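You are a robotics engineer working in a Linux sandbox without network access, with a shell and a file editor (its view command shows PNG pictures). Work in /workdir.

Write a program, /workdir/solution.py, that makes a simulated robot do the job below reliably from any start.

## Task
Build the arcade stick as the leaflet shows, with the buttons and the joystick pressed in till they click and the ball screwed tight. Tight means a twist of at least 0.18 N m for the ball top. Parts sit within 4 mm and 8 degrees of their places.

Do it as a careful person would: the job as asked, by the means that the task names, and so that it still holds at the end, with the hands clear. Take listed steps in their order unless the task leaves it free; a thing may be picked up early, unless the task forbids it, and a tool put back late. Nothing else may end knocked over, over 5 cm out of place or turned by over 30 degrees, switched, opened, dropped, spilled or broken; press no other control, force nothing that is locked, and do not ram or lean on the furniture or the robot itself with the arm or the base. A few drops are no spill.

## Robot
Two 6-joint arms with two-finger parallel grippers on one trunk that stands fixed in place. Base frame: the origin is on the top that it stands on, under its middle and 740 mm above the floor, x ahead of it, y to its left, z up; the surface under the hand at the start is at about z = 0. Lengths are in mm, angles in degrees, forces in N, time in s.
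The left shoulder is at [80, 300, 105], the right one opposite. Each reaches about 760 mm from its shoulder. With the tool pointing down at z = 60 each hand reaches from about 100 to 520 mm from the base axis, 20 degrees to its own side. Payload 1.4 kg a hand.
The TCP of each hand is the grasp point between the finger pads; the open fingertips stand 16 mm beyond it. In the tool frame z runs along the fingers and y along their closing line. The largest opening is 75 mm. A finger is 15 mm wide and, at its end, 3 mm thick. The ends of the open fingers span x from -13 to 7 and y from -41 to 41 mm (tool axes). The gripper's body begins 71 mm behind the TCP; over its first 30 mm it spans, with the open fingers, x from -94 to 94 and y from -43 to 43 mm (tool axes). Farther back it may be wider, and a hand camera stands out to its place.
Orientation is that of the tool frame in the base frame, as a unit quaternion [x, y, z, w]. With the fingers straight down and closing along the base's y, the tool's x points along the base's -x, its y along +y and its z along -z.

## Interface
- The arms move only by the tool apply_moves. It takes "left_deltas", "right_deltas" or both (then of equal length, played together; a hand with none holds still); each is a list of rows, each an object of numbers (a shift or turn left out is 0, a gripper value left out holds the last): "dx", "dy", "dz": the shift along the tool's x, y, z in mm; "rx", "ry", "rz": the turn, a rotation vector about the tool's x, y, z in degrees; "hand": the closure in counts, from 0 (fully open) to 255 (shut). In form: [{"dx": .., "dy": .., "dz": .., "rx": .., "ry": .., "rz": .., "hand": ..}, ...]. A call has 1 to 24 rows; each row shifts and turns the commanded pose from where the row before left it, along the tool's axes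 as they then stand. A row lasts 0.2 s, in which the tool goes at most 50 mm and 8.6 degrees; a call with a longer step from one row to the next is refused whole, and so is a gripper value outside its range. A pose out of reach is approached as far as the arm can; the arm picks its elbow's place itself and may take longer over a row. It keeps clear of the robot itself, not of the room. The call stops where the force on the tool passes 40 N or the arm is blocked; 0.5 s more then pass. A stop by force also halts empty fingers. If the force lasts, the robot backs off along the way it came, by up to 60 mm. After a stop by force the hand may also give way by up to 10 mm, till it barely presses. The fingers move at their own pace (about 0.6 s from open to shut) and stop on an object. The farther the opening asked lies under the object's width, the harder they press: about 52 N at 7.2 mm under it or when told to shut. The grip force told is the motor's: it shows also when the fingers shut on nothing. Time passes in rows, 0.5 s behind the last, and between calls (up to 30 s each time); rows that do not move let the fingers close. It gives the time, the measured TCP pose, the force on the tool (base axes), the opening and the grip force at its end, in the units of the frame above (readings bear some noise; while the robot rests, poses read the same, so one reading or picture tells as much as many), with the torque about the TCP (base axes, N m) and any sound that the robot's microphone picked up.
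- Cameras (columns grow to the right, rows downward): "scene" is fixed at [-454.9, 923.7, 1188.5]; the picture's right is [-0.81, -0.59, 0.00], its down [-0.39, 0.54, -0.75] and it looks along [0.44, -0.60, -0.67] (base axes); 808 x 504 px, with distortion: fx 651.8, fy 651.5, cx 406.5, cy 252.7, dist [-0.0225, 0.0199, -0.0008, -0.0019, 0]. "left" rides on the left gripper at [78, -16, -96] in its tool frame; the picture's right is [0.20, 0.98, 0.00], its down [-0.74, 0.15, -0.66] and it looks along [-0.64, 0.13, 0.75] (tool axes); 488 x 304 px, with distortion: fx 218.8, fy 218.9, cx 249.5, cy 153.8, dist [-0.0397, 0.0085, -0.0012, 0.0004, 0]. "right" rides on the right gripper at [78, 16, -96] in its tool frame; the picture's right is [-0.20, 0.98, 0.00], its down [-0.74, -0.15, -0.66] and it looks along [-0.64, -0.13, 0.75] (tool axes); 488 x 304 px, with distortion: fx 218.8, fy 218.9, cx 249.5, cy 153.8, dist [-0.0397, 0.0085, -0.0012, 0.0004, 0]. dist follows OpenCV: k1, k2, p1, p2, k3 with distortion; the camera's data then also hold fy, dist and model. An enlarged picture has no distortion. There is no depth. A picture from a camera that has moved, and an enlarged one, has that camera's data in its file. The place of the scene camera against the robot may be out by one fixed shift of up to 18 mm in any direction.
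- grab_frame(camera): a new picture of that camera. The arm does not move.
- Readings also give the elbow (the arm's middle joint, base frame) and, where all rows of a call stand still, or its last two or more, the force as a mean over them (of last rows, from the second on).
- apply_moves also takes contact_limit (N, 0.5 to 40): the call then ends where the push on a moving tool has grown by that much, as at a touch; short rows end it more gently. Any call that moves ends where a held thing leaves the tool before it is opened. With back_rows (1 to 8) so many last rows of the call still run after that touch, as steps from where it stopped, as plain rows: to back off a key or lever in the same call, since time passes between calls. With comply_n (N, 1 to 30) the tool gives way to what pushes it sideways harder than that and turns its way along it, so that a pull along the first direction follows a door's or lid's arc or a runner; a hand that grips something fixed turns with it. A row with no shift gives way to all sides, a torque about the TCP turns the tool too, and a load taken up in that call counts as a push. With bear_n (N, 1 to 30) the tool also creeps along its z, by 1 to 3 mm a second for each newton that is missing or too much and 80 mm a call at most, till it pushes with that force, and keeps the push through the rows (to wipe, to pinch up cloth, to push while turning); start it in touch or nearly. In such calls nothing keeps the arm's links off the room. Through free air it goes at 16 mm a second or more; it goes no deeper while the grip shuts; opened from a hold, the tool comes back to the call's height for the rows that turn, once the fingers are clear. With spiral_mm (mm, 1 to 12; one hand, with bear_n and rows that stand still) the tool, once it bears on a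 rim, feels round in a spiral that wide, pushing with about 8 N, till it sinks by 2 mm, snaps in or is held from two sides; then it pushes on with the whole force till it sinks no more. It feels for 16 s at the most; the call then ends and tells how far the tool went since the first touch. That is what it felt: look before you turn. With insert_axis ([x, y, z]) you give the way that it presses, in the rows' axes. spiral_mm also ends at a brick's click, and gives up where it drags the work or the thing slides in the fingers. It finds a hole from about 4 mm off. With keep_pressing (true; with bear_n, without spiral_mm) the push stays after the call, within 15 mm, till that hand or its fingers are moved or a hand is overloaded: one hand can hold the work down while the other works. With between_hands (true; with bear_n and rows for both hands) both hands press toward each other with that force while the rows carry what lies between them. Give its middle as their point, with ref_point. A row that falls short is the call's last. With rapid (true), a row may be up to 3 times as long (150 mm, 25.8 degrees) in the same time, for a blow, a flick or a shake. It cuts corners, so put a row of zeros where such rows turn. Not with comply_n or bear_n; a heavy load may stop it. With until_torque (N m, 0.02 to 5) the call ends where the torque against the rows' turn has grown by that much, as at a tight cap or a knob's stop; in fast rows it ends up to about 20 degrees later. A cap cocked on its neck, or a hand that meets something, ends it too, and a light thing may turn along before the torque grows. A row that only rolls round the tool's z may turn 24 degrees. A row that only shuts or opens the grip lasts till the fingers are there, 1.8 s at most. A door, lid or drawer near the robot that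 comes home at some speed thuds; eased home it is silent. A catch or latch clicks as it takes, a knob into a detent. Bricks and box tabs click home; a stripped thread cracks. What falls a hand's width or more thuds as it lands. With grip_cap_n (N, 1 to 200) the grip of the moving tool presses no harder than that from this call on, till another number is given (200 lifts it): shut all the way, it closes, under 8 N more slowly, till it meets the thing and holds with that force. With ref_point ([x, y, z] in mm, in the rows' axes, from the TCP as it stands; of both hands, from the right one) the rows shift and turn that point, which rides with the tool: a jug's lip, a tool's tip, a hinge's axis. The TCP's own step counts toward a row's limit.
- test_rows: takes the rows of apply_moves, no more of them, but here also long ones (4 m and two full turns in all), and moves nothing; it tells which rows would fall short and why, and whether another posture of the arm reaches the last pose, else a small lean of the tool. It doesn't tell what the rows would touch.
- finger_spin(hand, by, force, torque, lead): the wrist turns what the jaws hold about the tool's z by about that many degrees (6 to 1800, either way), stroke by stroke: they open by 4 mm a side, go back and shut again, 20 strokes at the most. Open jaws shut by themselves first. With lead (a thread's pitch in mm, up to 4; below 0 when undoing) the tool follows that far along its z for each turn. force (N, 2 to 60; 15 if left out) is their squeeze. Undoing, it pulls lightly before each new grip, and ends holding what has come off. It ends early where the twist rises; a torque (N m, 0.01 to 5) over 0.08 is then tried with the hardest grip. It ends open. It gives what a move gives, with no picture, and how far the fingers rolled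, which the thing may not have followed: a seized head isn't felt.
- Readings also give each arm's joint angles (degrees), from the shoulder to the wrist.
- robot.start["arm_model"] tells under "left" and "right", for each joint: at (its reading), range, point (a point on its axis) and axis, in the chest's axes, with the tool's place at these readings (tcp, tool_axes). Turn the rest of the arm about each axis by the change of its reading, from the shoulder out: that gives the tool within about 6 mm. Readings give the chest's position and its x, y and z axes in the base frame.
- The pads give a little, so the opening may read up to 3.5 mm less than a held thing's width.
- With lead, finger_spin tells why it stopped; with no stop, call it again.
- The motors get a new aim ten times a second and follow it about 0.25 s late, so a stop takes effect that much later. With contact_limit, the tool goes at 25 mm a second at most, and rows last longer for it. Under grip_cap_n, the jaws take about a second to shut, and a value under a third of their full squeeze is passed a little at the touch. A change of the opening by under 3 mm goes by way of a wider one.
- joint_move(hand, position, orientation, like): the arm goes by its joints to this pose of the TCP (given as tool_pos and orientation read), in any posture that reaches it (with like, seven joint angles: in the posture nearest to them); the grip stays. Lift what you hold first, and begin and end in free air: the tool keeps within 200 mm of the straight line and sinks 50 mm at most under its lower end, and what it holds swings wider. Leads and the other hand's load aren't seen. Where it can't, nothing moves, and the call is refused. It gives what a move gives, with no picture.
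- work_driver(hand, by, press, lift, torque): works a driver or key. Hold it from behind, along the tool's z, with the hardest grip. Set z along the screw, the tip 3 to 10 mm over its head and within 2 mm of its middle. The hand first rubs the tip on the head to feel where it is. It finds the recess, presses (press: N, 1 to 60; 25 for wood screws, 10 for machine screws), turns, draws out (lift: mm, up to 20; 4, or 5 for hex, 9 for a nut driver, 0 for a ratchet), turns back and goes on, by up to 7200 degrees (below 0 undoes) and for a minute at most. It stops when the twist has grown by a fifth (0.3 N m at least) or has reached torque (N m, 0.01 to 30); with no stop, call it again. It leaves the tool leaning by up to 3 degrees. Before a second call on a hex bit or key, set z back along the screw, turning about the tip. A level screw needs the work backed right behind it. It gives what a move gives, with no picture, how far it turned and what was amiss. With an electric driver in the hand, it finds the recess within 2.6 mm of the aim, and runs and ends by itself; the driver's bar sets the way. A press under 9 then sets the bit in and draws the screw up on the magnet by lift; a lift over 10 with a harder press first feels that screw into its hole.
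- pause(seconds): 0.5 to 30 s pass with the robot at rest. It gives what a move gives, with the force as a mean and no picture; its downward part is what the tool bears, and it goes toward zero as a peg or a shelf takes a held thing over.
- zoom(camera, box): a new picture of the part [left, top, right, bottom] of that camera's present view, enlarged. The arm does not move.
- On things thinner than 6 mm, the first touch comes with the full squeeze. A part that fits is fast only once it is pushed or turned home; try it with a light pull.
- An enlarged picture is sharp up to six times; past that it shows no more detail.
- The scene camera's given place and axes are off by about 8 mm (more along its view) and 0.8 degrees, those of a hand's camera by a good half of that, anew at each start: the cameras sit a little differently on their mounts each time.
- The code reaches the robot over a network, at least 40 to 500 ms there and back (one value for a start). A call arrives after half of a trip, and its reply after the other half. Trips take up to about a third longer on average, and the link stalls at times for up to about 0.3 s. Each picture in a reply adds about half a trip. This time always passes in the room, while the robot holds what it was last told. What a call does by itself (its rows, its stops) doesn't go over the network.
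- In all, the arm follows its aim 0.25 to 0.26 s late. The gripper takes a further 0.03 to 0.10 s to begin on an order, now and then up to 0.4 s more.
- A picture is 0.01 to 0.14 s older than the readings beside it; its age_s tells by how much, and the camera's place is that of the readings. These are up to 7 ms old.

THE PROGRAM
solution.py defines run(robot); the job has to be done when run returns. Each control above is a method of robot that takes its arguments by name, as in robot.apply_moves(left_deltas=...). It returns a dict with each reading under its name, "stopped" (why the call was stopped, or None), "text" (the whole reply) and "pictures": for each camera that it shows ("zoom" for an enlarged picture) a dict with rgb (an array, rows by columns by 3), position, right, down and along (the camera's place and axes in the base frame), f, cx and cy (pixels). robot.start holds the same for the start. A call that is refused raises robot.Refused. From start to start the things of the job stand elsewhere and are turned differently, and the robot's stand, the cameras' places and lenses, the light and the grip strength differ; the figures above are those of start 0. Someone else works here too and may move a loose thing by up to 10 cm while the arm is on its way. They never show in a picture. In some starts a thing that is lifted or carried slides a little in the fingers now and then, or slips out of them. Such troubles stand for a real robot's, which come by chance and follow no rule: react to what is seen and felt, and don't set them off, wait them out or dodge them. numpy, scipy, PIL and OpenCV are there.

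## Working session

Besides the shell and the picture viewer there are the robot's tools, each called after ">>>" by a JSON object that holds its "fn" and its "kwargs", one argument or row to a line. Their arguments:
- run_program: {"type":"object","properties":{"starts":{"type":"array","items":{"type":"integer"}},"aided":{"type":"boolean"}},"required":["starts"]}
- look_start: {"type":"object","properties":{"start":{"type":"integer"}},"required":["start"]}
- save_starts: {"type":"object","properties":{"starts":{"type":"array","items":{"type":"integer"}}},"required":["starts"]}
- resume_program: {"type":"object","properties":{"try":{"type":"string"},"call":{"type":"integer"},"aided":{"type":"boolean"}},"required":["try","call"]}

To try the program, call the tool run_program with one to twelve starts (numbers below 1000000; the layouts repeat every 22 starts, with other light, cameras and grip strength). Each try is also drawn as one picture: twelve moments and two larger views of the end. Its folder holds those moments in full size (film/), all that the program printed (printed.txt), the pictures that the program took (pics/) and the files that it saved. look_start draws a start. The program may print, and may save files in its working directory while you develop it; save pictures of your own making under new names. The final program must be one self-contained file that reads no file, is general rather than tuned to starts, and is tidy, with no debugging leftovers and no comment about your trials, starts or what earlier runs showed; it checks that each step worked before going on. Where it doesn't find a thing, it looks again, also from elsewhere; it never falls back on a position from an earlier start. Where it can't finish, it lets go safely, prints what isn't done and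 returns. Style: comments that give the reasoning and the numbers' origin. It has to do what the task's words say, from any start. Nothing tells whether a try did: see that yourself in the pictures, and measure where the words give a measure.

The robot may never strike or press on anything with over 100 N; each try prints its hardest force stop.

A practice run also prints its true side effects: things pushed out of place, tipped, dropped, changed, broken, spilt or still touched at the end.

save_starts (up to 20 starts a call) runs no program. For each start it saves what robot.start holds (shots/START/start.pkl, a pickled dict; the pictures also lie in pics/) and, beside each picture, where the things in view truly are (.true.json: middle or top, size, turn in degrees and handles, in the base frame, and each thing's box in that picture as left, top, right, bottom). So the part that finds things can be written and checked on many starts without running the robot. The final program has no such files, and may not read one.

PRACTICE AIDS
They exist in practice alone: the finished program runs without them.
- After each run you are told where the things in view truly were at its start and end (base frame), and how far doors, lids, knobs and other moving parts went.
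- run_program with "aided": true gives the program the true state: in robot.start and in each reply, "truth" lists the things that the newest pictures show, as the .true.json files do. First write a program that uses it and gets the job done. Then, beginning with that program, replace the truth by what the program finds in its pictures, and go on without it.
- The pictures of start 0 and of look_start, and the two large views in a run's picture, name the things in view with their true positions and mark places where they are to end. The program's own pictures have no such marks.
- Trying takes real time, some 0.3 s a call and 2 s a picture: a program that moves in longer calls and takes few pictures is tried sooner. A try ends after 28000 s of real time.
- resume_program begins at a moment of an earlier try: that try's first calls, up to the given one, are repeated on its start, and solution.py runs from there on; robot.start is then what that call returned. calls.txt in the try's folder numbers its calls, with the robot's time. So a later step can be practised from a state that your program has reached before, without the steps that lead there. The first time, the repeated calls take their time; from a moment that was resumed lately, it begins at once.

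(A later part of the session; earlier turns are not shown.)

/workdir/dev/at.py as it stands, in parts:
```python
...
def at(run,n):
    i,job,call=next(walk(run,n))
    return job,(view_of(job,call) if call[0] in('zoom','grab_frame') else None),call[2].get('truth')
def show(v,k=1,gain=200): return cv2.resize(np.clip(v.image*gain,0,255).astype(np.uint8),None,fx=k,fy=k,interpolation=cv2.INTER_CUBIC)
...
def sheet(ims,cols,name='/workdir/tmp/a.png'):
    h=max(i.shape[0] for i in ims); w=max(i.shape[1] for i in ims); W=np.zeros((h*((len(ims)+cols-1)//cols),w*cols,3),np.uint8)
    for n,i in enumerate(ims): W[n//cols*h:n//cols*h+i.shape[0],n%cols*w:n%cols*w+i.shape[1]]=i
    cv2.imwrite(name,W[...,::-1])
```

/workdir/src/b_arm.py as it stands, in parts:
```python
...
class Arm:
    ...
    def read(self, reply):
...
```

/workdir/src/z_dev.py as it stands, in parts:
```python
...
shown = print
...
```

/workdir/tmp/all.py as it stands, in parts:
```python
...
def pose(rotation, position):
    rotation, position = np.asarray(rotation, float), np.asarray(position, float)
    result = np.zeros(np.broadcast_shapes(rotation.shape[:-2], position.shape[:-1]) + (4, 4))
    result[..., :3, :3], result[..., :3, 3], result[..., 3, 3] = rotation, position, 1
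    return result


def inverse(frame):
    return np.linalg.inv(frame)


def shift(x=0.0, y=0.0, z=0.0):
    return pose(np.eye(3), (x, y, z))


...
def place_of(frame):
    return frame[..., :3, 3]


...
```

```bash
cd /workdir; cat src/d_models.py src/z_dev.py dev/m5.py dev/main.py
```

```text
# ---------------------------------------------------------------- the parts and the case

# The plastics' colours against white (RGB), and their hues in degrees.
COLOURS = {"red": (0.76, 0.22, 0.19), "orange": (0.95, 0.50, 0.17), "yellow": (0.87, 0.71, 0.14),
           "green": (0.22, 0.55, 0.29), "blue": (0.21, 0.39, 0.79), "purple": (0.44, 0.27, 0.67)}
HUES = {"red": 3, "orange": 25, "yellow": 47, "green": 132, "blue": 221, "purple": 265}

# Sizes as measured in enlarged pictures of the parts.
CASE_HEIGHT, CASE_HALF = 52.0, np.array([140.0, 88.0])
FLANGE_AT = 22.0        # a button's flange rests on the plate this far above its foot
PLATE_AT = 27.5         # likewise the joystick's mounting plate
PLATE_TOP, SHOULDER_AT, SHAFT_TOP = 29.0, 62.0, 73.0
STAND_HEIGHT = 14.0     # the washer lies on a loose wooden block
STAND = block((-18, 18), (-12, 12), (0, STAND_HEIGHT))
SLEEVE_HEIGHT = 31.0
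BALL_RADIUS, BALL_MIDDLE = 17.5, 14.5


@dataclass(eq=False)
class Kind:
    """A kind of part.

    `pieces` model its outline; `radius` and `height` bound it.  The fingers close on
    `width`, at `grip` above the foot, and their tips reach `below` lower than that.
    `fallen` lists how else it can come to rest: the tilt of its axis and its middle's height.
    """
    name: str
    colour: str
    pieces: list
    radius: float
    height: float
    width: float
    grip: float
    below: float
    fallen: tuple = ()


def chroma(colour):
    """The direction in RGB in which a colour differs from every grey, so shadows don't show."""
    rgb = np.array(COLOURS[colour])
    return unit(rgb - rgb.mean()) * 0.7


def button(colour, body):
    tint = chroma(colour)
    pieces = [Piece(np.vstack([ring(body - 1.5), drum(body, 1.8, FLANGE_AT)]), tint),
              Piece(np.vstack([drum(body + 1.95, FLANGE_AT, 24.8), ring(body + 1.1, 25.7)]), tint),
              Piece(np.vstack([drum(body - 2.75, 25, 28), ring(body - 3.8, 29.2), ring(5, 29.8)]), tint)]
    # On its side it rests on the foot's rim and on the wider flange, which lifts the top by 5 degrees.
    return Kind(colour + " button", colour, pieces, body + 2, 30.0, 2 * body + 3.9, 23.5, 9.0,
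                ((85 * DEGREE, body + 1.3), (np.pi, 15.0)))


def ball_points():
    heights = BALL_RADIUS * np.sin(np.linspace(-np.arcsin(BALL_MIDDLE / BALL_RADIUS), 1.5, 22))
    return np.vstack([ring(np.sqrt(BALL_RADIUS ** 2 - z * z), BALL_MIDDLE + z) for z in heights])


def joystick_pieces():
    """Mounting plate, body, shaft, threaded stud, and the dark switch on each side of the body."""
    pieces = [Piece(block((-27, 27), (-27, 27), (PLATE_AT, PLATE_TOP)), EITHER, False),
              Piece(block((-22.25, 22.25), (-22.25, 22.25), (0, PLATE_AT)), None, False),
              Piece(drum(4.5, PLATE_TOP, SHOULDER_AT), EITHER),
              Piece(np.vstack([drum(3, SHOULDER_AT, SHAFT_TOP - 1), ring(2, SHAFT_TOP)]), EITHER)]
    for side in turn(np.arange(4)[:, None] * np.pi / 2 * UP):
        pieces.append(Piece(block((22.3,), (-12, 12), (5.5, 17.5)) @ side.T, DARK, False, faces=side[:, 0]))
    return pieces


BUTTONS = {colour: button(colour, 11.8 if colour in ("orange", "purple") else 14.8) for colour in COLOURS}
BUTTON_KINDS = list(BUTTONS.values())
JOYSTICK = Kind("joystick", None, joystick_pieces(), 38.0, SHAFT_TOP, 9.0, 50.0, 12.0)
WASHER = Kind("dust washer", None, [Piece(drum(20, 0, 2), DARK)], 20.0, 2.0, 40.0, 1.0, 6.0)
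SLEEVE = Kind("shaft sleeve", "red", [Piece(drum(8, 0, SLEEVE_HEIGHT), chroma("red"))],
              8.0, SLEEVE_HEIGHT, 16.0, 23.0, 9.0, ((np.pi / 2, 8.0),))
BALL = Kind("ball top", "red", [Piece(ball_points(), chroma("red"))],
            BALL_RADIUS, 32.0, 2 * BALL_RADIUS, BALL_MIDDLE, 9.0)
KINDS = BUTTON_KINDS + [JOYSTICK, WASHER, SLEEVE, BALL]

# The leaflet's steps 2 to 8: which part goes where, with its foot in the case's frame.
# On the way there, so far above that place, it meets its hole or the stud (`entry`), the fit
# gets close (`rim`), and the hand has to stop (`stop`).
Seat = namedtuple("Seat", "kind place entry rim stop")
BUTTON_SEATS = [Seat(BUTTONS[colour], (x, y, -FLANGE_AT), FLANGE_AT, FLANGE_AT, 10.5) for colour, x, y in (
    ("orange", 26, 60), ("purple", 68, 60),
    ("red", -16, -4), ("yellow", 26, 8), ("green", 68, 8), ("blue", 110, -4),
    ("green", -16, -48), ("blue", 26, -36), ("red", 68, -36), ("yellow", 110, -48))]
STICK_SEAT = Seat(JOYSTICK, (-89, -10, -PLATE_AT), PLATE_AT, PLATE_AT, 2.0)


def seat_on_shaft(kind, foot, rim, stop):
    return Seat(kind, (*STICK_SEAT.place[:2], foot - PLATE_AT), SHAFT_TOP - foot, rim - foot, stop - foot)


# The washer falls the last 10 mm, since the fingertips reach below it.
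WASHER_SEAT = seat_on_shaft(WASHER, PLATE_TOP, SHOULDER_AT, PLATE_TOP + 10)
SLEEVE_SEAT = seat_on_shaft(SLEEVE, PLATE_TOP + WASHER.height, SHOULDER_AT, PLATE_TOP + 7)
BALL_SEAT = seat_on_shaft(BALL, SHOULDER_AT, SHAFT_TOP, SHOULDER_AT + 2)
SNAP_SEATS = BUTTON_SEATS + [STICK_SEAT]
SEATS = SNAP_SEATS + [WASHER_SEAT, SLEEVE_SEAT, BALL_SEAT]


def placed(pieces, frame):
    return [piece._replace(points=carry(frame, piece.points)) for piece in pieces]


def middle_of(kind, frame):
    return place_of(frame) + frame[..., :3, 2] * kind.height / 2


def resting(kind, middle, yaw=0.0, tilt=0.0):
    return pose(turn(yaw * UP) @ turn([0, tilt, 0]), middle) @ shift(z=-kind.height / 2)


def hole_piece(seat):
    if seat is STICK_SEAT:
        outline = block((-22.55, 22.55), (-22.55, 22.55), (0,))
    else:
        outline = ring(seat.kind.radius - 1.75)
    return Piece(outline + (*seat.place[:2], 0), DARK, False, 3.0)


def label_pieces():
    """The dark strip on the case with its four coloured patches."""
    pieces = [Piece(block((-131, -1), (47, 77.2), (0,)), DARK, False)]
    for x, colour in ((-105.6, "red"), (-78.2, "yellow"), (-50.9, "green"), (-23.6, "blue")):
        corners = block((-9.9, 9.9), (-10.5, 10.5), (0,))
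        corners[:, 0] += 0.495 * corners[:, 1]
        pieces.append(Piece(corners + (x, 62.1, 0), unit(np.array(COLOURS[colour])) * 0.6, False))
    return pieces


def seated_pieces(seat):
    """What shows of a part in its seat, in the part's frame."""
    if seat in BUTTON_SEATS:
        return seat.kind.pieces[1:]
    return [piece._replace(solid=piece.solid and seat is not WASHER_SEAT)
            for piece in seat.kind.pieces if piece.faces is None]


def case_pieces(filled, done):
    """What shows on top of the case when the first `filled` seats hold their parts.

    A part that is not among the first `done` may still stand high, so it only counts for what it hides.
    """
    pieces = label_pieces() + [hole_piece(seat) for seat in SNAP_SEATS[filled:]]
    for number, seat in enumerate(SEATS[:filled]):
        pieces += [piece if number < done else piece._replace(tint=None)
                   for piece in placed(seated_pieces(seat), shift(*seat.place))]
    return pieces


def case_body(case):
    return carry(case, block((-CASE_HALF[0], CASE_HALF[0]), (-CASE_HALF[1], CASE_HALF[1]), (-CASE_HEIGHT, 0)))


# The leaflet is a loose board that leans back behind the case.  Its frame lies in the board, at
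# the middle of its lower edge, with z up the slope; these are its two dark pictures (y and z).
LEAFLET_LEAN, LEAFLET_HALF, LEAFLET_HEIGHT = 30 * DEGREE, 211.0, 310.0
LEAFLET_PICTURES = ([(-46.5, 85), (-155.5, 85), (-155.5, 17), (-46.5, 17)],
                    [(141, 92), (42.5, 73), (42.5, 58.5), (58.5, 17.5), (159.5, 37.5), (159.5, 52.5)])


def leaning(x, y=0.0, yaw=0.0):
    return upright(x, y, 0, yaw) @ pose(turn([0, LEAFLET_LEAN, 0]), np.zeros(3))


# ================================================================ development only
import base64, io, pickle, sys, time, traceback, zlib
np.set_printoptions(precision=1, suppress=True, linewidth=220)


class Log:
    def __init__(s, robot, start=None):
        s.r = robot; s.start = start or robot.start; s.Refused = robot.Refused; s.calls = []; s.t = 0; s.truth = {}; s.base = 0

    def __getattr__(s, n):
        def f(**k):
            try:
                r = getattr(s.r, n)(**k)
            except s.r.Refused as e:
                s.calls.append((n, k, str(e))); raise
            s.t = r.get('time_s', s.t)
            c = dict(r)
            if 'pictures' in c:
                c['pictures'] = {a: dict(p, rgb=cv2.imencode('.png', np.ascontiguousarray(p['rgb']))[1]) for a, p in c['pictures'].items() if n in ('zoom', 'grab_frame')}
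            s.calls.append((n, k, c))
            snd = [l for l in r['text'].split('\n') if not l.startswith(('time_s', 'left_', 'right_', 'chest', 'taken', 'truth')) and 'allow a turn' not in l and 'stops so far' not in l]
            if n not in ('zoom', 'grab_frame') and (snd or r['stopped']):
                print(f'   [{s.base + len(s.calls)}] {n}:', ' | '.join(snd)[:200])
            return r
        return f

    def save(s):
        pickle.dump((s.start, s.calls), open('log.pkl', 'wb'))


def shared(robot):
    g = globals()
    table = {n: g[n] for n in g if isinstance(g[n], type) and g[n].__module__ == Job.__module__}
    table.update({k.name: k for k in KINDS}, robot=robot)
    return table


def dump_state(job, extra=None):
    names = {id(v): k for k, v in shared(job.link.robot).items()}

    class P(pickle.Pickler):
        def persistent_id(s, o):
            return names.get(id(o), 'none' if isinstance(o, View) else None)
    f = io.BytesIO()
    start = {k: v for k, v in job.link.robot.start.items() if k != 'pictures'}
    start['pictures'] = {k: dict(p, rgb=np.zeros_like(p['rgb']) + 128) for k, p in job.link.robot.start['pictures'].items() if k != 'scene'}
    keep = job.link.start; job.link.start = start
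    P(f).dump((start, job, extra, job.link.robot.base + len(job.link.robot.calls)))
    job.link.start = keep
    return zlib.compress(f.getvalue())


def load_state(robot, data):
    table = shared(robot)

    class U(pickle.Unpickler):
        def persistent_load(s, k):
            return table.get(k)
    robot.start, job, extra, robot.base = U(io.BytesIO(zlib.decompress(data))).load()
    return job, extra


def checkpoint(job, name, extra=None):
    n = job.link.robot.base + len(job.link.robot.calls)
    open(f'ck_{n:04d}_{name}.bin', 'wb').write(dump_state(job, extra))


def dev_note(self, what, *a):
    head = f'{self.link.robot.t:6.1f} [{self.link.robot.base + len(self.link.robot.calls)}] {what}'
    if a and isinstance(a[0], View):
        v, f, was = a
        d = Arm.difference(was, f.pose)
        print(head, '%.2f n %d' % (f.support, f.count), d * [1, 1, 1, 57.3, 57.3, 57.3])
    elif a and np.shape(a[0]) == (6,):
        print(head, a[0] * [1, 1, 1, 57.3, 57.3, 57.3], *a[1:], 'F', self.arm.force)
    else:
        print(head, *a)


Scout.note = dev_note
real_run = run
NOTES = open('notes.txt', 'w', buffering=1)
shown = print


def print(*a, **k):
    shown(*a, file=NOTES)
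    if isinstance(a[0], str) and a[0].startswith(('The ', 'Giving', 'Not done', 'cpu', 'Traceback')):
        shown(str(a[0])[:110] if a[0][0] != 'T' or a[0][1] == 'h' else a[0][-500:], *a[1:])


def tell(job, what=''):
    r = job.link.call('grab_frame', camera=job.arm.side)
    print('      true', what, [(t['centre'], t['yaw'], t['tilt']) for t in r.get('truth', []) if 'ball' in t['name'] or 'case' in t['name']])

def run(robot):
    robot = Log(robot); now = robot.start
    try:
        job, _ = load_state(robot, CHECKPOINT)
        arm = job.arm; arm.read(now); arm.aim = None
        arm.fingers(60, 4)
        home = job.bench.case @ shift(*BALL_SEAT.place) @ shift(z=1.5)
        _, q, middle = job.longest_stroke(home)
        print('range', np.degrees(q[[0, -1], 5]), np.degrees(arm.limits[:, 5]))
        stuck = False
        for stroke in range(4):
            arm.follow(q[np.abs(q - arm.q).sum(1).argmin()::-1], 38.0, 60, 2)
            arm.aim_at(arm.aim); arm.trim(middle, place_of(home) + BALL_MIDDLE * UP, across=0.9)
            arm.fingers(0, 4, grip_cap_n=15)
            for i in range(0, len(q) - 5, 3):
                arm.follow(q[i + 1:i + 4], 20.0, free=False)
                arm.read(job.link.call('pause', seconds=0.5))
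                lag = (arm.aim - arm.q - arm.bias) / DEGREE
                print(stroke, i * 5, 'lag', lag, 'T', np.round(arm.torque, 2).tolist())
                if abs(lag[5]) > 2.2 or arm.torque[2] > 0.25:
                    stuck = True; break
            tell(job)
            if stuck: break
        arm.aim_at(arm.q + arm.bias)
        arm.fingers(0, 3, grip_cap_n=FIRM)
        for torque in (0.2, 0.2, 0.3, 0.3, 0.3, 0.4, 0.4, 0.4, 0.5, 0.5, 0.5, 0.6, 0.6, 0.6, 0.8, 0.8, 0.8, 1.0, 1.0, 1.0, 1.3, 1.3):
            before = arm.tool; arm.wring(torque)
            print('wring', torque, 'gave', round(-yaw_of(arm.tool @ inverse(before)) / DEGREE, 2), 'lag', (arm.aim - arm.q - arm.bias) / DEGREE, 'q6', round(arm.q[5] / DEGREE, 1), np.round(arm.torque, 2).tolist(), arm.opening); tell(job)
            if 'crack' in job.link.heard: break
        arm.aim_at(arm.q + arm.bias)
        job.let_go(40)
    except Exception:
        traceback.print_exc(file=sys.stdout)
    finally:
        robot.save()
def run(robot):
    robot = Log(robot); t0 = time.process_time()
    try:
        real_run(robot)
    except Exception:
        print(traceback.format_exc())
    finally:
        print('cpu', round(time.process_time() - t0)); robot.save()
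```

```bash
cd /workdir; ls runs/026_start89 | head -40; grep -n "dust washer" runs/026_start89/notes.txt | head; sed -n '/--- dust washer/,$p' runs/026_start89/notes.txt | cut -c1-190 | head -150
```

```text
calls.txt
ck_0073_seat.bin
ck_0110_seat.bin
ck_0139_seat.bin
ck_0162_seat.bin
ck_0179_seat.bin
ck_0196_seat.bin
ck_0225_seat.bin
ck_0250_seat.bin
ck_0271_seat.bin
ck_0293_seat.bin
ck_0322_seat.bin
ck_0366_seat.bin
ck_0444_seat.bin
film
film.png
log.pkl
notes.txt
pics
printed.txt
solution.py
168: 518.1 [322] --- dust washer left 6.2 True [271.6 183.4  15. ] pitch 0 tilt 0
188:The dust washer: the left arm cannot reach [317.  64. 109.].
 518.1 [322] --- dust washer left 6.2 True [271.6 183.4  15. ] pitch 0 tilt 0
 521.2 [326] seen [-0.4  0.4 -1.1] [ 0.1 -0.4 -1.1] 2.3 0.96
 526.9 [328] gripped [ 0.  -0.5  0.2 -0.1  0.   0.1] 38.2 F [-0.3 -0.3  1.9]
 532.2 [330] held 1.00 n 39 [-0.2 -0.   0.3  0.9 -0.6  0. ]
 532.2 [330] case [-0.8  1.  -1.   0.  -0.1 -0.1] F [-3.1  1.3 -1.7]
 534.2 [332] held 0.93 n 56 [-0.3 -0.   0.3  0.1  0.4 -0. ]
 534.2 [332] case [-1.   1.  -0.  -0.1  0.  -0.2] F [ 1.2 -2.   1.7]
 534.2 [332] seen [-1.2  1.4 49.9 -0.  -0.2  0.1] F [ 1.2 -2.   1.7]
 536.4 [334] trimmed [-0.9  0.4 47.5 -0.3 -0.7  0.1] F [-1.3  0.6  0.3]
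 538.4 [336] sunk [-0.3  1.  30.3  1.1 -3.6  0.1] F [-1.8  2.   5.4]
 540.4 [339] held 0.89 n 55 [-0.2 -0.4  1.1  3.1 -7.2  0. ]
 540.4 [339] case [-1.5  0.6 -0.6  0.  -0.  -0.3] F [ 0.9 -0.5 -0.1]
 540.4 [339] seen [-0.9  0.9 50.7 -7.8  0.4  0.3] F [ 0.9 -0.5 -0.1]
 542.6 [341] trimmed [-0.8  0.5 48.3 -7.8 -0.   0.3] F [-1.1  0.8 -0.1]
 544.6 [343] sunk [ 0.2  1.  29.6 -6.2 -3.5  0. ] F [-1.1  2.1  4.9]
 548.8 [347] held 0.65 n 41 [ -0.3  -0.7   1.5   8.3 -14.3  -0.1]
 548.8 [347] case [-1.8  1.5 -0.5 -0.1  0.2 -0. ] F [-3.1  1.1 -1.3]
 548.8 [347] seen [ -0.4   1.7  50.1 -17.   -0.2  -0.1] F [-3.1  1.1 -1.3]
 551.1 [349] trimmed [  0.3   0.1  46.5 -17.3  -0.9  -0.3] F [-1.7  0.7 -0.4]
 553.1 [351] sunk [  0.5   1.4  31.7 -15.6  -3.4  -0.5] F [-1.3  2.1  5.4]
The dust washer: the left arm cannot reach [317.  64. 109.].
 555.1 [353] SETBACK
 565.1 [357] held 0.88 n 35 [ 0.8 -0.4 -2.2  3.6 -6.   0. ]
 565.1 [357] case [-1.4  0.1 -0.1  0.2 -0.3 -0. ] F [-0.5 -0.7  1.8]
 567.4 [359] held 0.68 n 42 [ 0.5  0.3  2.5  2.5 -4.8 -0. ]
 567.4 [359] case [-0.9  0.5  0.3 -0.  -0.3  0.2] F [ 1.2 -2.6  1.6]
 567.4 [359] seen [-0.4 -0.8 50.1  5.9  0.  -0.5] F [ 1.2 -2.6  1.6]
 569.8 [361] trimmed [ 0.1 -0.6 47.8  6.1  0.5 -0.5] F [-0.6  0.8  0.4]
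 571.7 [363] sunk [-0.6  1.4 23.8  7.   5.1 -0.9] F [-1.6  0.9  3.2]
 574.8 [364] lowered [ 0.2  0.1 10.4  0.5  0.1 -0.3] F [ 1.7 -2.9  1. ]
 577.4 [366] case [-1.5 -0.9  0.7 -0.1 -0.6  0. ] F [ 1.   0.9 -1.6]
 577.4 [366] seated 0.77 n 75 [ 0.1  0.7  0.8  0.1  0.1 -0.2]
 577.4 [366] --- shaft sleeve left 2.2 True [ 199.6 -115.5   15.5] pitch 6 tilt 0
 581.1 [369] seen [-1.9 -2.6 -1.8] [-0.9 -0.5 -1.8] 2.3 0.73
 591.9 [377] gripped [ 0.9 -0.5 -2.7  0.5  0.6  0.1] 14.6 F [-0.3  1.3  1.3]
 597.4 [379] held 1.00 n 15 [-1.1  1.1  0.1  1.1  1.1 -0. ]
 597.4 [379] case [ 0.3  0.5  0.5  0.  -0.  -0. ] F [ 2.8 -2.5  0.9]
 599.5 [381] held 1.00 n 27 [-0.2  0.3  0.4  0.5  0.6 -0. ]
 599.5 [381] case [-0.4  0.9  0.1  0.1  0.1 -0.3] F [ 3.2 -1.9  1.5]
 599.5 [381] seen [ 0.2  0.3 47.1  0.4 -0.9  0.2] F [ 3.2 -1.9  1.5]
 603.6 [385] trimmed [ 0.4  0.1 44.6  0.4 -1.3  0.2] F [-1.   0.6 -0.8]
 605.6 [387] sunk [ 1.   0.1 28.1  1.3 -4.2  0.2] F [-2.1  1.8  4.8]
 607.6 [390] held 1.00 n 27 [ 0.1 -0.2 -0.1 -0.3 -0.2 -0. ]
 607.6 [390] case [-0.1  0.5 -0.3  0.1  0.1 -0.1] F [ 1.7 -1.1  0.2]
 607.6 [390] seen [ 0.1 -0.1 47.2  0.4 -0.7 -0. ] F [ 1.7 -1.1  0.2]
 609.8 [392] trimmed [ 0.5 -0.3 46.   0.4 -0.9  0. ] F [-1.4  1.2 -0. ]
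   [393] joint_move: stopped (left hand): the force on the tool passed its limit at 40 N (the readings are from after the stop); the commanded pose is now the measured one
The shaft sleeve: the left arm was stopped: stopped (left hand): the force on the tool passed its limit at 40 N (the readings are from after the stop); the commanded pose is now the measured
 611.0 [393] SETBACK
 617.3 [397] held 1.00 n 14 [-0.1 -0.7 -0.5 -1.3  0.2  0. ]
 617.3 [397] case [-1.3 -0.6  0.9 -0.3  0.1 -0.3] F [ 3.6 -1.9  0.5]
 619.2 [399] held 0.92 n 24 [ 0.1  0.2  0.4  0.1  0.  -0. ]
 619.2 [399] case [-1.1 -0.4  0.6  0.  -0.1 -0.3] F [ 2.3 -1.7  1.2]
 619.2 [399] seen [ 0.3  0.2 47.1  0.1  0.1  0. ] F [ 2.3 -1.7  1.2]
 623.3 [403] trimmed [-0.3  0.4 46.4  0.4  0.4  0.1] F [-0.2  0.  -0.1]
 625.3 [405] sunk [ 0.5  0.9 27.6  3.6 -0.7  0.1] F [-2.1  1.6  4.9]
 627.4 [408] held 0.92 n 23 [-0.  -0.   0.1  0.1  0.  -0. ]
 627.4 [408] case [-0.8 -0.   0.4 -0.1 -0.1 -0.2] F [ 0.5 -1.  -0.1]
 627.4 [408] seen [-0.9  0.6 46.1  0.6  0.2  0. ] F [ 0.5 -1.  -0.1]
 631.5 [412] trimmed [-0.1 -0.  45.9  0.6 -0.1  0. ] F [-0.3  0.2 -0.2]
   [413] joint_move: stopped (left hand): the force on the tool passed its limit at 40 N (the readings are from after the stop); the commanded pose is now the measured one
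The shaft sleeve: the left arm was stopped: stopped (left hand): the force on the tool passed its limit at 40 N (the readings are from after the stop); the commanded pose is now the measured
 632.7 [413] SETBACK
 641.4 [417] held 1.00 n 14 [ 0.  -0.3 -0.  -0.3  0.1 -0. ]
 641.4 [418] held 1.00 n 20 [-0.1  0.3  0.2  0.3  0.2  0. ]
 645.8 [420] put down [161.  119.6  -1.8] 0
 648.7 [421] --- shaft sleeve left 2.0 True [161.  119.5  15.5] pitch 0 tilt 0
 651.4 [424] seen [-1.7 -0.9 -1.8] [ 0.4 -0.7 -1.8] 2.3 0.98
 658.3 [428] gripped [ 0.1 -0.2  0.3 -0.1  0.6  0. ] 14.0 F [ 0.2 -0.1  0.1]
 665.2 [431] held 0.93 n 13 [-0.4  0.2 -0.5  2.4 -0.3  0. ]
 665.2 [431] case [-0.5  0.8  0.1 -0.   0.4 -0. ] F [-3.1  1.2 -0.5]
 667.3 [433] held 0.96 n 26 [-0.  -0.8  1.1 -1.9  0.2  0. ]
 667.3 [433] case [-1.3  1.5  0.8 -0.8 -0.  -0.3] F [ 3.  -2.7  1.1]
 667.3 [433] seen [-0.5  1.8 48.2  1.1 -0.2  0.5] F [ 3.  -2.7  1.1]
 673.4 [439] trimmed [-0.4  0.8 47.   0.7 -0.4  0.5] F [-0.9  0.1 -0.1]
 675.4 [441] sunk [ 1.1  0.2 17.1  0.2 -5.5  0.6] F [-0.8  0.3  0.2]
 678.0 [442] lowered [ 0.2  0.6  3.4  0.3 -0.6  0.1] F [ 2.9 -1.2  0.8]
 680.4 [444] case [-2.   1.   0.9 -0.9 -0.  -0.5] F [-0.9 -0.9 -1.7]
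 680.4 [444] seated 0.91 n 50 [-0.  -0.2 -0.2  0.7  0.  -0. ]
 680.4 [444] --- ball top left 1.4 True [113.6 171.3  16. ] pitch 0 tilt 0
 686.0 [447] seen [ 0.3 -2.2 -3.6] [ 1.6 -0.4 -3.6] 2.3 1.0
 690.9 [449] gripped [ 0.3 -0.4 -0.4  0.4  0.3  0.2] 32.8 F [1.2 0.1 4. ]
 696.2 [451] held 0.71 n 22 [-1.9 -1.5  2.9 -7.  12.  -0.1]
 696.2 [451] case [-0.2  0.4  0.6 -0.3 -0.2 -0.1] F [-2.3  1.7 -1.5]
 699.6 [453] held 0.49 n 26 [-3.4 -2.1  1.2 -7.9 13.5 -0.3]
The ball top: it does not show between the fingers.
 699.6 [453] SETBACK
 710.6 [457] held 0.73 n 22 [-0.3  2.4 -4.5 -0.2  0.4 -0.1]
 710.6 [457] case [-1.1  1.   0.6 -0.3  0.3 -0.2] F [ 2.  -1.1  0.9]
 712.5 [459] held 0.66 n 37 [ 1.2  2.2  4.7 16.3 -4.  -0.1]
 712.5 [459] case [-2.7  0.5  0.8 -0.9 -0.5 -0.6] F [ 3.3 -0.8  1.2]
 712.5 [459] seen [  0.8  -4.9  21.2  -7.6 -15.6   0.4] F [ 3.3 -0.8  1.2]
 716.8 [463] trimmed [  0.1  -0.7  12.9  -7.2 -15.6   0.2] F [ 0.4  0.1 -0.3]
 718.7 [465] sunk [ -0.5  -0.4  10.4  -6.7 -15.8   0.2] F [-1.5  2.6  4.3]
 723.9 [469] held 0.83 n 44 [-0.1  0.2  0.2  0.5 -0.1 -0. ]
 723.9 [469] case [-1.5  0.8  0.7 -0.4 -0.1  0. ] F [ 1.8 -1.1  0. ]
 723.9 [469] seen [ 0.3  2.7 16.3 -0.8 -0.2 -0.8] F [ 1.8 -1.1  0. ]
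 730.0 [475] trimmed [ 0.  -0.  15.1 -1.7 -0.5 -0.8] F [ 0.3  0.1 -0.2]
 732.1 [477] sunk [-0.8  0.7 10.1 -0.6 -0.8 -0.8] F [-1.4  1.8  3.5]
 734.1 [480] held 0.78 n 43 [-0.1  0.  -0.3 -0.1  0.1 -0. ]
 734.1 [480] case [-2.2  0.1  0.8 -0.3 -0.  -0.1] F [ 1.8 -0.  -0.5]
 734.1 [480] seen [-0.5  0.6 16.9 -1.4  0.3 -0.8] F [ 1.8 -0.  -0.5]
 738.2 [484] trimmed [ 1.5 -0.2 15.  -1.7 -0.5 -0.7] F [ 0.2 -0.2 -0.4]
 740.1 [486] sunk [ 1.1  0.2  9.5 -0.6 -1.  -0.7] F [-1.4  2.6  3.7]
dev: pinned 7.0356229839337265 [ 0.2  0.2 -0.3]
 748.8 [494] case [-2.7 -0.6  0.2 -0.7 -0.7 -0.4] F [-0.4  0.5 -1.9]
 748.8 [494] seated 0.00 n 0 [-0.  0.  1. -0. -0. -0.]
The ball top: it is not in its seat.
 748.8 [494] SETBACK
 751.5 [495] search left 12.59 1
 755.4 [497] search left 6.46 1
 759.2 [499] search left 5.19 1
 765.4 [502] search left 4.01 2
 771.7 [504] search left 3.4 2
 777.0 [506] search left 2.64 2
dev: gone ball top [ -16.5 -115.5   16. ] 0.0
 783.2 [509] search left 6.3 1
 786.7 [511] search left 3.52 1
The ball top: the left arm has no free way to [ 42. -80. 148.].
 786.7 [511] SETBACK
 791.4 [512] search right 2.58 1
 799.7 [515] search right 2.35 1
 802.8 [517] search right 1.9 1
 807.4 [519] search right 1.22 1
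 812.9 [521] search right 1.16 1
 818.2 [523] search right 1.17 1
 823.0 [525] search left 1.04 1
 831.3 [528] search left 1.06 1
 836.6 [530] search left 19.97 1
 841.7 [532] search left 19.71 1
 847.1 [534] search left 12.12 1
 851.0 [536] search left 10.26 1
 855.9 [539] --- ball top left 3.4 True [ -16.3 -115.5   16. ] pitch 0 tilt 0
 858.7 [542] seen [ 2.   0.1 -1.2] [ 0.5 -0.1 -1.2] 2.3 0.97
 865.6 [546] gripped [ 0.1 -0.3  0.9 -0.1  0.  -0.2] 32.8 F [0.  1.1 1.6]
 870.8 [548] held 0.63 n 19 [ 0.2  6.3 -7.5  1.1  0.5  0. ]
 870.8 [548] case [-0.4  0.9  0.3 -0.2  0.3 -0.1] F [ 2.1 -2.   0.8]
 872.8 [550] held 0.55 n 32 [-0.3 -1.2  2.5  0.8 -0.3  0. ]
 872.8 [550] case [-2.4  0.8  0.8 -0.7  0.3 -0.6] F [ 2.6 -1.1  0.5]
 872.8 [550] seen [ 0.5 -0.6 16.7 -0.6 -1.6  0.7] F [ 2.6 -1.1  0.5]
 875.1 [552] trimmed [-0.5 -0.1 14.7 -0.1 -1.7  0.7] F [-0.6  0.2  0.2]
 877.0 [554] sunk [ 0.1 -0.2  3.1  1.1 -3.3  0.7] F [-1.3  1.1  2.2]
dev: pinned 10.460610933599032 [ 0.3  0.  -0.1]
 886.5 [564] held 0.44 n 25 [ 1.6  3.6 -4.8 -0.2 -0.2  0. ]
The ball top: it does not show between the fingers.
 886.5 [564] SETBACK
 894.2 [567] held 0.74 n 23 [-5.5 -0.1  4.8 -0.  13.7 -0. ]
 894.2 [568] held 0.79 n 37 [  3.9  -0.1  -1.6  -0.2 -13.8   0.1]
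 898.8 [570] put down [317.6 279.7  -0.4] 1
 901.7 [571] search left 8.94 2
```

```bash
cd /workdir; cat dev/at.py; cat src/c_vision.py
```

```text
"""at(run, n) -> job as of the last checkpoint with the arms read up to call n, the View of that call (if any), its truth."""
import glob,pickle,sys,types,cv2,numpy as np
def current():
    src=''.join(open(f).read() for f in sorted(glob.glob('/workdir/src/[a-z]_*.py')))
    m=types.ModuleType('sol'); sys.modules['sol']=m; open('/workdir/tmp/all.py','w').write(src); exec(compile(src,'/workdir/tmp/all.py','exec'),m.__dict__); return m.__dict__
G=current(); globals().update({k:v for k,v in G.items() if not k.startswith('__')})
np.set_printoptions(precision=2,suppress=True,linewidth=200)
_logs={}
def log_of(run):
    d=glob.glob(f'/workdir/runs/{run}*')[0]
    if d not in _logs:
        if len(_logs)>2: _logs.clear()
        _logs[d]=pickle.load(open(d+'/log.pkl','rb'))
    return d,*_logs[d]
class R: pass
def side_of(k): return k.get('hand') or k.get('camera') or ('left' if 'left_deltas' in k else 'right' if 'right_deltas' in k else None)
def view_of(job,call):
    n,k,r=call; p=list(r['pictures'].values())[0]
    return View(dict(p,rgb=cv2.imdecode(p['rgb'],1)),job.arms[k['camera']=='right'])
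def walk(run,n):
    """yields (number, job, call) from the last checkpoint before n on"""
    d,start,calls=log_of(run); cks=sorted(glob.glob(d+'/ck_*.bin')); ck=([c for c in cks if int(c.split('ck_')[1][:4])<n] or cks[:1])[-1]
    r=R(); job,_=load_state(r,open(ck,'rb').read()); r.t=0; r.calls=[]; side=None
    for i,(name,k,rep) in enumerate(calls,1):
        side=side_of(k) or side
        if side: job.arm=job.arms[side=='right']
        if i<n-40: continue
        if not isinstance(rep,str) and 'left_tool_pos' in rep: job.arm.read(rep)
        if i>=n: yield i,job,(name,k,rep)
def at(run,n):
    i,job,call=next(walk(run,n))
    return job,(view_of(job,call) if call[0] in('zoom','grab_frame') else None),call[2].get('truth')
def show(v,k=1,gain=200): return cv2.resize(np.clip(v.image*gain,0,255).astype(np.uint8),None,fx=k,fy=k,interpolation=cv2.INTER_CUBIC)
def draw(im,view,frame,pieces,k=1,mask=None):
    P,N,T,W,E=trace(view,frame,pieces,view.cover() if mask is None else mask)
    if len(P)>1:
        px=view.pixels(carry(frame,P)); off,st=find_edges(view,px,N,T,E,2)
        for u,ok in zip(px,(st>.012)&(abs(off)<1.1)): cv2.circle(im,tuple(((u+.5)*k-.5).round().astype(int).tolist()),1,(0,255,0) if ok else (255,0,255),-1)
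    return im
def outline(im,mask,k=1):
    for c in cv2.findContours(mask,cv2.RETR_LIST,cv2.CHAIN_APPROX_SIMPLE)[0]: cv2.polylines(im,[((c+.5)*k).astype(np.int32)],True,(255,255,0),1)
    return im
def sheet(ims,cols,name='/workdir/tmp/a.png'):
    h=max(i.shape[0] for i in ims); w=max(i.shape[1] for i in ims); W=np.zeros((h*((len(ims)+cols-1)//cols),w*cols,3),np.uint8)
    for n,i in enumerate(ims): W[n//cols*h:n//cols*h+i.shape[0],n%cols*w:n%cols*w+i.shape[1]]=i
    cv2.imwrite(name,W[...,::-1])
# ---------------------------------------------------------------- pictures and edge fitting

def camera_pose(picture):
    axes = np.column_stack([picture["right"], picture["down"], picture["along"]])
    return pose(Rotation.from_matrix(axes).as_matrix(), picture["position"])


def sample(image, pixels):
    pixels = np.asarray(pixels, np.float32)
    grid = pixels.reshape(len(pixels), -1, 2)
    values = cv2.remap(image, grid[..., 0], grid[..., 1], cv2.INTER_LINEAR, borderMode=cv2.BORDER_REPLICATE)
    return values.reshape(pixels.shape[:-1] + image.shape[2:])


class View:
    """A picture of a hand's camera, with the posture that it was taken in."""

    def __init__(self, picture, arm):
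        self.arm, self.q, self.way, self.opening = arm, arm.q, arm.way, arm.opening
        image = cv2.GaussianBlur(np.asarray(picture["rgb"], np.float32), (0, 0), 0.7)
        # The brightest greys (table, paper or case) give the white point and the level.
        least = image[::3, ::3].reshape(-1, 3)
        order = np.argsort(least.min(1))
        white = least[order[int(0.75 * len(order)):int(0.95 * len(order))]].mean(0)
        self.image = image / np.maximum(white, 1)
        self.size = np.array(image.shape[1::-1])
        self.focal = np.array([picture["f"], picture.get("fy", picture["f"])])
        self.centre = np.array([picture["cx"], picture["cy"]])
        self.distortion = np.array(picture.get("dist", np.zeros(5)), float)
        self.locate()

    def locate(self):
        self.tool = self.arm.tool_for(self.q, self.way)
        self.camera = self.tool @ self.arm.mount
        self.eye = place_of(self.camera)

    def depth(self, points):
        return (points - self.eye) @ self.camera[:3, 2]

    def sharpness(self, points):
        """Pixels per mm."""
        return self.focal[0] / length(points - self.eye)

    def pixels(self, points):
        local = (np.asarray(points, float) - self.eye) @ self.camera[:3, :3]
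        x, y = np.moveaxis(local[..., :2] / np.maximum(local[..., 2:], 1), -1, 0)
        k1, k2, p1, p2 = self.distortion[:4]
        r2 = np.minimum(x * x + y * y, 3)   # the lens model holds only within the picture
        gain = 1 + k1 * r2 + k2 * r2 * r2
        cross = 2 * np.clip(x * y, -2, 2)
        bent = [x * gain + p1 * cross + p2 * (r2 + 2 * np.minimum(x * x, 3)),
                y * gain + p2 * cross + p1 * (r2 + 2 * np.minimum(y * y, 3))]
        return np.stack(bent, -1) * self.focal + self.centre

    def on_plane(self, pixels, z):
        flat = (np.reshape(pixels, (-1, 1, 2)) - self.centre) / self.focal
        flat = cv2.undistortPoints(flat, np.eye(3), self.distortion).reshape(-1, 2)
        rays = np.column_stack([flat, np.ones(len(flat))]) @ self.camera[:3, :3].T
        return self.eye + rays * ((z - self.eye[2]) / np.minimum(rays[:, 2:], -1e-3))

    def within(self, pixels, border=3):
        return ((pixels > border) & (pixels < self.size - 1 - border)).all(-1)

    def hull(self, points):
        """The corners of a convex body's outline: their numbers, pixels and the sides' normals."""
        pixels = self.pixels(points)
        numbers = cv2.convexHull(pixels.astype(np.float32), returnPoints=False)[:, 0]
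        corners = pixels[numbers]
        sides = np.roll(corners, -1, 0) - corners
        return numbers, corners, unit(sides[:, ::-1] * [1, -1])

    def cover(self, bodies=(), margin=3):
        """A mask of what the hand, and these convex bodies, hide."""
        mask = np.zeros(self.size[::-1], np.uint8)
        for body in [carry(self.tool, piece.points) for piece in hand_pieces(self.opening)] + list(bodies):
            if (self.depth(body) > 5).all():
                cv2.fillConvexPoly(mask, np.clip(self.hull(body)[1], -9999, 9999).round().astype(np.int32), 1)
        return cv2.dilate(mask, np.ones((2 * margin + 1,) * 2, np.uint8))

    def shows(self, points, mask):
        pixels = self.pixels(points)
        return self.within(pixels) & (self.depth(points) > 20) & (sample(mask, pixels) == 0)


# A convex piece of a model.  `tint` is the direction in RGB in which its inside differs
# from what lies around it: None where it only hides other pieces, EITHER for bare metal
# that may look lighter or darker.  A `solid` piece hides all outlines that run inside
# its own, a flat one only those below it.  `wall` is the depth of a hole's wall.  A patch
# on a side shows only from where it `faces`.
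Piece = namedtuple("Piece", "points tint solid wall faces", defaults=(True, 0.0, None))
DARK = -np.ones(3) / 3
EITHER = np.ones(3) / 3
Fit = namedtuple("Fit", "pose information support count")


def hand_pieces(opening):
    """The fingers and the gripper's body in the tool's frame, as measured from the side."""
    pieces = [Piece(block((-94, 7), (-70, 70), (-64, -90)), None)]
    for side in (-1, 1):
        def cut(z, back, thick):
            inner = side * opening / 2
            front = 6.5 if z > 0 else 7.0
            return [(front, inner, z), (front, inner + side * thick, z), (back, inner, z), (back, inner + side, z)]

        tip, bend, waist = cut(16, -6.1, 2.7), cut(-11.8, -27.4, 7.2), cut(-30, -39.9, 14.8)
        root = cut(-52, -80, 25) + cut(-70, -94, 25)
        pieces += [Piece(np.array(tip + bend), DARK), Piece(np.array(bend + waist), DARK),
                   Piece(np.array(waist + root), None)]
    return pieces


def trace(view, frame, pieces, mask):
    """Points on the visible outlines of a model, with normals, tints and weights."""
    hulls = [view.hull(carry(frame, piece.points)) for piece in pieces]
    eye, found = carry(inverse(frame), [view.eye])[0], []
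    for piece, (numbers, corners, normals) in zip(pieces, hulls):
        if piece.tint is None or not view.within(corners, -40).any():
            continue
        if piece.faces is not None and unit(eye - piece.points[0]) @ piece.faces < 0.3:
            continue
        sides = length(np.roll(corners, -1, 0) - corners)
        along = np.r_[0, np.cumsum(sides)]
        count = int(np.clip(along[-1] / 3, 12, 140))
        marks = (np.arange(count) + 0.5) * along[-1] / count
        side = np.searchsorted(along, marks) - 1
        share = ((marks - along[side]) / sides[side])[:, None]
        points = piece.points[numbers[side]] * (1 - share) + piece.points[np.roll(numbers, -1)[side]] * share
        normals, weights = normals[side], np.ones(count)
        pixels = view.pixels(carry(frame, points))
        if piece.wall:
            # On the far side the wall shows, so the dark begins lower and less sharply.
            far = ((view.pixels(carry(frame, points - piece.wall * UP)) - pixels) * normals).sum(1) < 0
            points[far, 2] -= piece.wall
            weights[far] = 0.25
        keep = view.shows(carry(frame, points), mask)
        for other, (_, other_corners, other_normals) in zip(pieces, hulls):
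            above = other.faces is None and other.points[:, 2].min() > piece.points[:, 2].max() + 0.5
            if other is not piece and (other.solid or above):
                keep &= ((pixels @ other_normals.T) - (other_corners * other_normals).sum(1)).max(1) > 0.7
        found.append(np.column_stack([points, normals, np.tile(piece.tint, (count, 1)), weights,
                                      np.full(count, piece.tint is EITHER)])[keep])
    found = np.vstack(found + [np.zeros((0, 10))])
    return found[:, :3], found[:, 3:5], found[:, 5:8], found[:, 8], found[:, 9] > 0


def find_edges(view, pixels, normals, tints, either, reach):
    """How far along each normal the nearest strong edge lies, and how strong it is."""
    offsets = np.arange(-reach - 1, reach + 1.01, 0.5)
    profiles = np.einsum("nkc,nc->nk", sample(view.image, pixels[:, None] + normals[:, None] * offsets[:, None]), tints)
    slopes = profiles[:, :-2] - profiles[:, 2:]
    slopes[either] = np.abs(slopes[either])
    before, middle, after = slopes[:, :-2], slopes[:, 1:-1], slopes[:, 2:]
    scores = middle * (middle >= before) * (middle >= after) * np.exp(-0.5 * (offsets[2:-2] / reach) ** 2)
    best = np.arange(len(pixels)), scores.argmax(1)
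    bow = np.minimum(before[best] - 2 * middle[best] + after[best], -1e-9)
    between = np.clip(0.5 * (before[best] - after[best]) / bow, -0.5, 0.5)
    return offsets[2:-2][best[1]] + 0.5 * between, np.where(scores[best] > 0, middle[best], 0)


def fit(view, frame, pieces, spread, reach, pivot=None, mask=None):
    """Moves a model from `frame` till its outlines lie on the picture's edges.

    `spread` tells how far it may be off (three shifts, three turns, in the axes of the
    pose `pivot`), `reach` how many pixels to search at first.  The result's support is
    the share of the outline that found an edge.
    """
    pivot = frame if pivot is None else pivot
    mask = view.cover() if mask is None else mask
    local = inverse(pivot) @ frame
    # The seventh unknown is how much blur and gamma thicken all shapes, in pixels.
    prior = np.diag(1 / np.r_[spread, 0.15] ** 2)
    state = np.zeros(7)
    while True:
        frame = pivot @ twist(state) @ local
        points, normals, tints, weights, either = trace(view, frame, pieces, mask)
        if len(points) < 8:
            return Fit(frame, prior[:6, :6], 0.0, 0)
        pixels = view.pixels(carry(frame, points))
        offsets, strength = find_edges(view, pixels, normals, tints, either, reach)
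        edges = pixels + normals * offsets[:, None]
        strong = strength > 0.012   # about three times the grain of a picture
        for _ in range(4):
            nudges = np.vstack([np.zeros(6), np.diag([0.05] * 3 + [2e-4] * 3)])
            moved = view.pixels(carry(pivot @ twist(state[:6] + nudges) @ local, points))
            gaps = ((edges - moved) * normals).sum(-1) - state[6]
            slopes = np.column_stack([(gaps[0] - gaps[1:]).T / nudges.sum(0), np.ones(len(points))])
            # Neighbouring points err together, so each counts as good to half a pixel only.
            trust = weights * strong / (0.25 + (gaps[0] * 2.5 / reach) ** 2)
            information = slopes.T @ (slopes * trust[:, None]) + prior
            state = state + np.linalg.solve(information, slopes.T @ (trust * gaps[0]) - prior @ state)
        if reach <= 2:
            good = strong & (np.abs(gaps[0]) < 0.9)
            return Fit(pivot @ twist(state) @ local, inverse(inverse(information)[:6, :6]),
                       weights[good].sum() / weights.sum(), int(good.sum()))
        reach = max(2.0, reach * 0.6)
```

```bash
cd /workdir; grep -n "def \|^class " src/e_find.py src/f_clear.py src/g_bench.py src/h_plan.py src/i_scout.py; sed -n '/^def sight_load/,/^def /p' src/e_find.py src/g_bench.py src/i_scout.py
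```

```text
src/e_find.py:3:def grid_around(centre, half, cell):
src/e_find.py:8:def from_above(view, grid, z, mask):
src/e_find.py:14:def peaks(scores, count, apart):
src/e_find.py:23:def case_pattern(filled, yaw, cell):
src/e_find.py:28:    def paint(points, dark, coloured):
src/e_find.py:43:def find_case(view, filled, done, mask, heights=(0.0,)):
src/e_find.py:71:def find_fingers(view):
src/e_find.py:80:def find_leaflet(views, masks, case):
src/e_find.py:107:def calibrate(arms, sightings, fingers):
src/e_find.py:113:    def whiten(found, floor):
src/e_find.py:130:    def unpack(state):
src/e_find.py:136:    def misses(state):
src/e_find.py:147:    def residuals(state):
src/e_find.py:161:def colour_mask(view, colour):
src/e_find.py:172:def silhouette(view, frame, pieces):
src/e_find.py:180:def shown_share(view, frame, pieces, mask):
src/e_find.py:185:def refit(view, kind, frame, mask, off=8.0):
src/e_find.py:199:def sight_load(view, kind, held, off):
src/e_find.py:204:    def attempt(step):
src/e_find.py:215:def explain_blob(view, blob, centre, kinds, tumbled, floor, mask):
src/e_find.py:217:    def overlap(kind, frame):
src/e_find.py:221:    def judge(kind, guess):
src/e_find.py:241:def find_coloured(view, wanted, tumbled, floor, mask):
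src/e_find.py:258:def find_outline(view, outlines, z, mask):
src/e_find.py:283:def surface(view, frame, points, mask):
src/e_find.py:289:def is_joystick(view, found, mask):
src/e_find.py:298:def is_washer(view, found, mask):
src/e_find.py:306:def find_joysticks(view, floor, mask):
src/e_find.py:314:def find_washers(view, floors, mask):
src/e_find.py:330:def stand_hints(view, washer, mask):
src/f_clear.py:8:def solid(frame, xs, ys, zs, radius=0.0):
src/f_clear.py:13:def post(frame, radius, low, high):
src/f_clear.py:17:def rod(start, end, radius):
src/f_clear.py:22:def distance(body, points):
src/f_clear.py:28:def gap(spheres, solids):
src/f_clear.py:39:def part_solids(kind, frame):
src/f_clear.py:47:def hand_spheres(opening):
src/f_clear.py:59:def load_spheres(kind, held):
src/f_clear.py:64:def carried(tool, spheres):
src/f_clear.py:69:def limbs(arm, q):
src/f_clear.py:78:def arm_solids(arm, q):
src/f_clear.py:84:def arm_bodies(arm, q):
src/f_clear.py:92:def foot_solids(arm):
src/f_clear.py:98:def own_room(arm, q):
src/f_clear.py:114:def clearance(arm, q, solids, riders):
src/f_clear.py:127:def climb(arm, tool, height):
src/f_clear.py:144:def tucked(arm, q, reach=200.0):
src/f_clear.py:152:def parked(arm):
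src/f_clear.py:157:def route(arm, goal, solids, riders):
src/g_bench.py:9:class Part:
src/g_bench.py:16:    def middle(self):
src/g_bench.py:20:    def fallen(self):
src/g_bench.py:24:    def bodies(self):
src/g_bench.py:28:    def on_stand(self):
src/g_bench.py:32:def as_seen(view, kind, frame):
src/g_bench.py:39:class Bench:
src/g_bench.py:40:    def __init__(self, arms):
src/g_bench.py:58:    def other(self, arm):
src/g_bench.py:61:    def parts(self, kind):
src/g_bench.py:64:    def complete(self):
src/g_bench.py:68:    def seated(self):
src/g_bench.py:73:    def floor(self, point):
src/g_bench.py:77:    def leaflets(self, out):
src/g_bench.py:83:        def board(frame, *ys):
src/g_bench.py:92:    def solids(self, arm, out=np.zeros(3), without=None):
src/g_bench.py:106:    def free_spots(self, kind, without=None):
src/g_bench.py:114:    def sharpness(self, arm, q, points):
src/g_bench.py:127:    def chances(self, arm, q):
src/g_bench.py:131:    def gains(self, arm, q):
src/g_bench.py:138:    def expect_near(self, point, spread):
src/g_bench.py:141:    def lose(self, kind, point, spread):
src/g_bench.py:151:    def cover(self, view, *bodies):
src/g_bench.py:155:    def sight_case(self, view, mask, off=5.0):
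src/g_bench.py:177:    def detect(self, view):
src/g_bench.py:195:    def hiding(self, view, part):
src/g_bench.py:202:    def recheck(self, view, part):
src/g_bench.py:215:    def take_in(self, view):
src/g_bench.py:231:    def sight_stand(self, view, washer):
src/g_bench.py:237:    def askew(self, part, tools):
src/h_plan.py:14:def tip_height(tools):
src/h_plan.py:18:def grips_on(kind, frame, yaws=YAWS, floor=0.0, grip=None):
src/h_plan.py:27:def pose_costs(bench, arm, tools, rises, opening, without=None):
src/h_plan.py:49:def taking_costs(bench, arm, kind, tools, without):
src/h_plan.py:53:def seating_costs(bench, arm, seat, tools):
src/h_plan.py:57:def seat_grips(bench, seat):
src/h_plan.py:61:def stopovers(bench, arms, seat):
src/h_plan.py:76:def swung(held, yaws):
src/h_plan.py:86:def settle(kind, frames):
src/h_plan.py:99:def righting_grips(bench, arm, part):
src/h_plan.py:113:def plan(bench, arms, seat):
src/h_plan.py:117:    def choose(arm, part, tools, costs, direct):
src/h_plan.py:150:def plan_put_down(bench, arms, arm, seat, held):
src/i_scout.py:6:class Scout:
src/i_scout.py:9:    def __init__(self, robot):
src/i_scout.py:16:    def riders(self, opening):
src/i_scout.py:20:    def travel(self, goal, opening=None):
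src/i_scout.py:25:    def hover(self, tool, rise, opening=None):
src/i_scout.py:32:    def lift(self, rise, opening=None, wait=0):
src/i_scout.py:36:    def park(self):
src/i_scout.py:40:    def use(self, arm):
src/i_scout.py:45:    def look(self, around=None, reach=65.0):
src/i_scout.py:56:    def cover(self, view):
src/i_scout.py:61:    def viewpoints(self, arm):
src/i_scout.py:73:    def case_worth(self, arm, q, case):
src/i_scout.py:77:    def case_views(self, count):
src/i_scout.py:94:    def sightings_of_case(self, wanted, views):
src/i_scout.py:106:    def calibrate(self):
src/i_scout.py:144:    def find_case_again(self):
src/i_scout.py:155:    def survey(self):
src/i_scout.py:168:    def search(self, satisfied, looks):
def sight_load(view, kind, held, off):
    """Fits the part between the fingers.  They centre it, but it can slide and swing between the pads."""
    pivot = view.tool @ shift(z=16 - kind.below)
    spread = [2, 0.5, 2, 1 * DEGREE, 3 * DEGREE, 2 * DEGREE if kind is JOYSTICK else 1e-4]

    def attempt(step):
        guess = pivot @ twist(step) @ inverse(pivot) @ view.tool @ held
        return fit(view, guess, kind.pieces, spread, off * view.sharpness(place_of(pivot)), pivot)

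    found = attempt(np.zeros(6))
    if found.support < 0.75:
        slid = block((-5, 0, 5), (0,), (-3, 3, 9), (0,), np.array([-15, 0, 15]) * DEGREE, (0,))
        found = max(found, *map(attempt, slid), key=lambda each: each.support)
    return found


def explain_blob(view, blob, centre, kinds, tumbled, floor, mask):
```

```bash
cd /workdir; cat > tmp/v1.py <<'E'
exec(open('/workdir/dev/at.py').read())
ims=[]
for n in (451,453,457,459,469,480,548,550,564):
    job,v,tr=at('026_start89',n)
    if v is None: shown(n,'no view'); continue
    t=[x for x in (tr or []) if 'ball' in x['name']]
    shown(n,v.size,t and (t[0]['centre'],t[0].get('tilt')), place_of(v.tool))
    k=1 if v.size[0]>500 else 1
    im=show(v,k)
    held=inverse(pose(np.diag([-1,1,-1.]),[0,0,0]))@shift(z=-7-14.5+0)
    ims.append(im)
sheet(ims,3)
E
python3 tmp/v1.py
```

```text
451 [488 304] ([314.0, 62.0, 138.0], 0) [312.01  59.26 138.48]
453 [488 308] ([315.0, 61.0, 121.0], 13) [312.37  58.05 121.88]
457 [488 304] ([317.0, 60.0, 135.0], 14) [315.93  61.17 135.75]
459 [488 308] ([317.0, 59.0, 125.0], 14) [316.38  59.71 125.35]
469 [488 308] ([312.0, 61.0, 122.0], 31) [311.1   62.42 121.09]
480 [488 308] ([314.0, 61.0, 123.0], 31) [312.53  61.48 122.27]
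548 [488 304] ([318.0, 56.0, 132.0], 142) [317.73  56.72 136.94]
550 [488 308] ([315.0, 56.0, 126.0], 141) [313.29  56.64 130.72]
564 [488 308] ([312.0, 56.0, 123.0], 139) [311.56  56.87 127.51]
```

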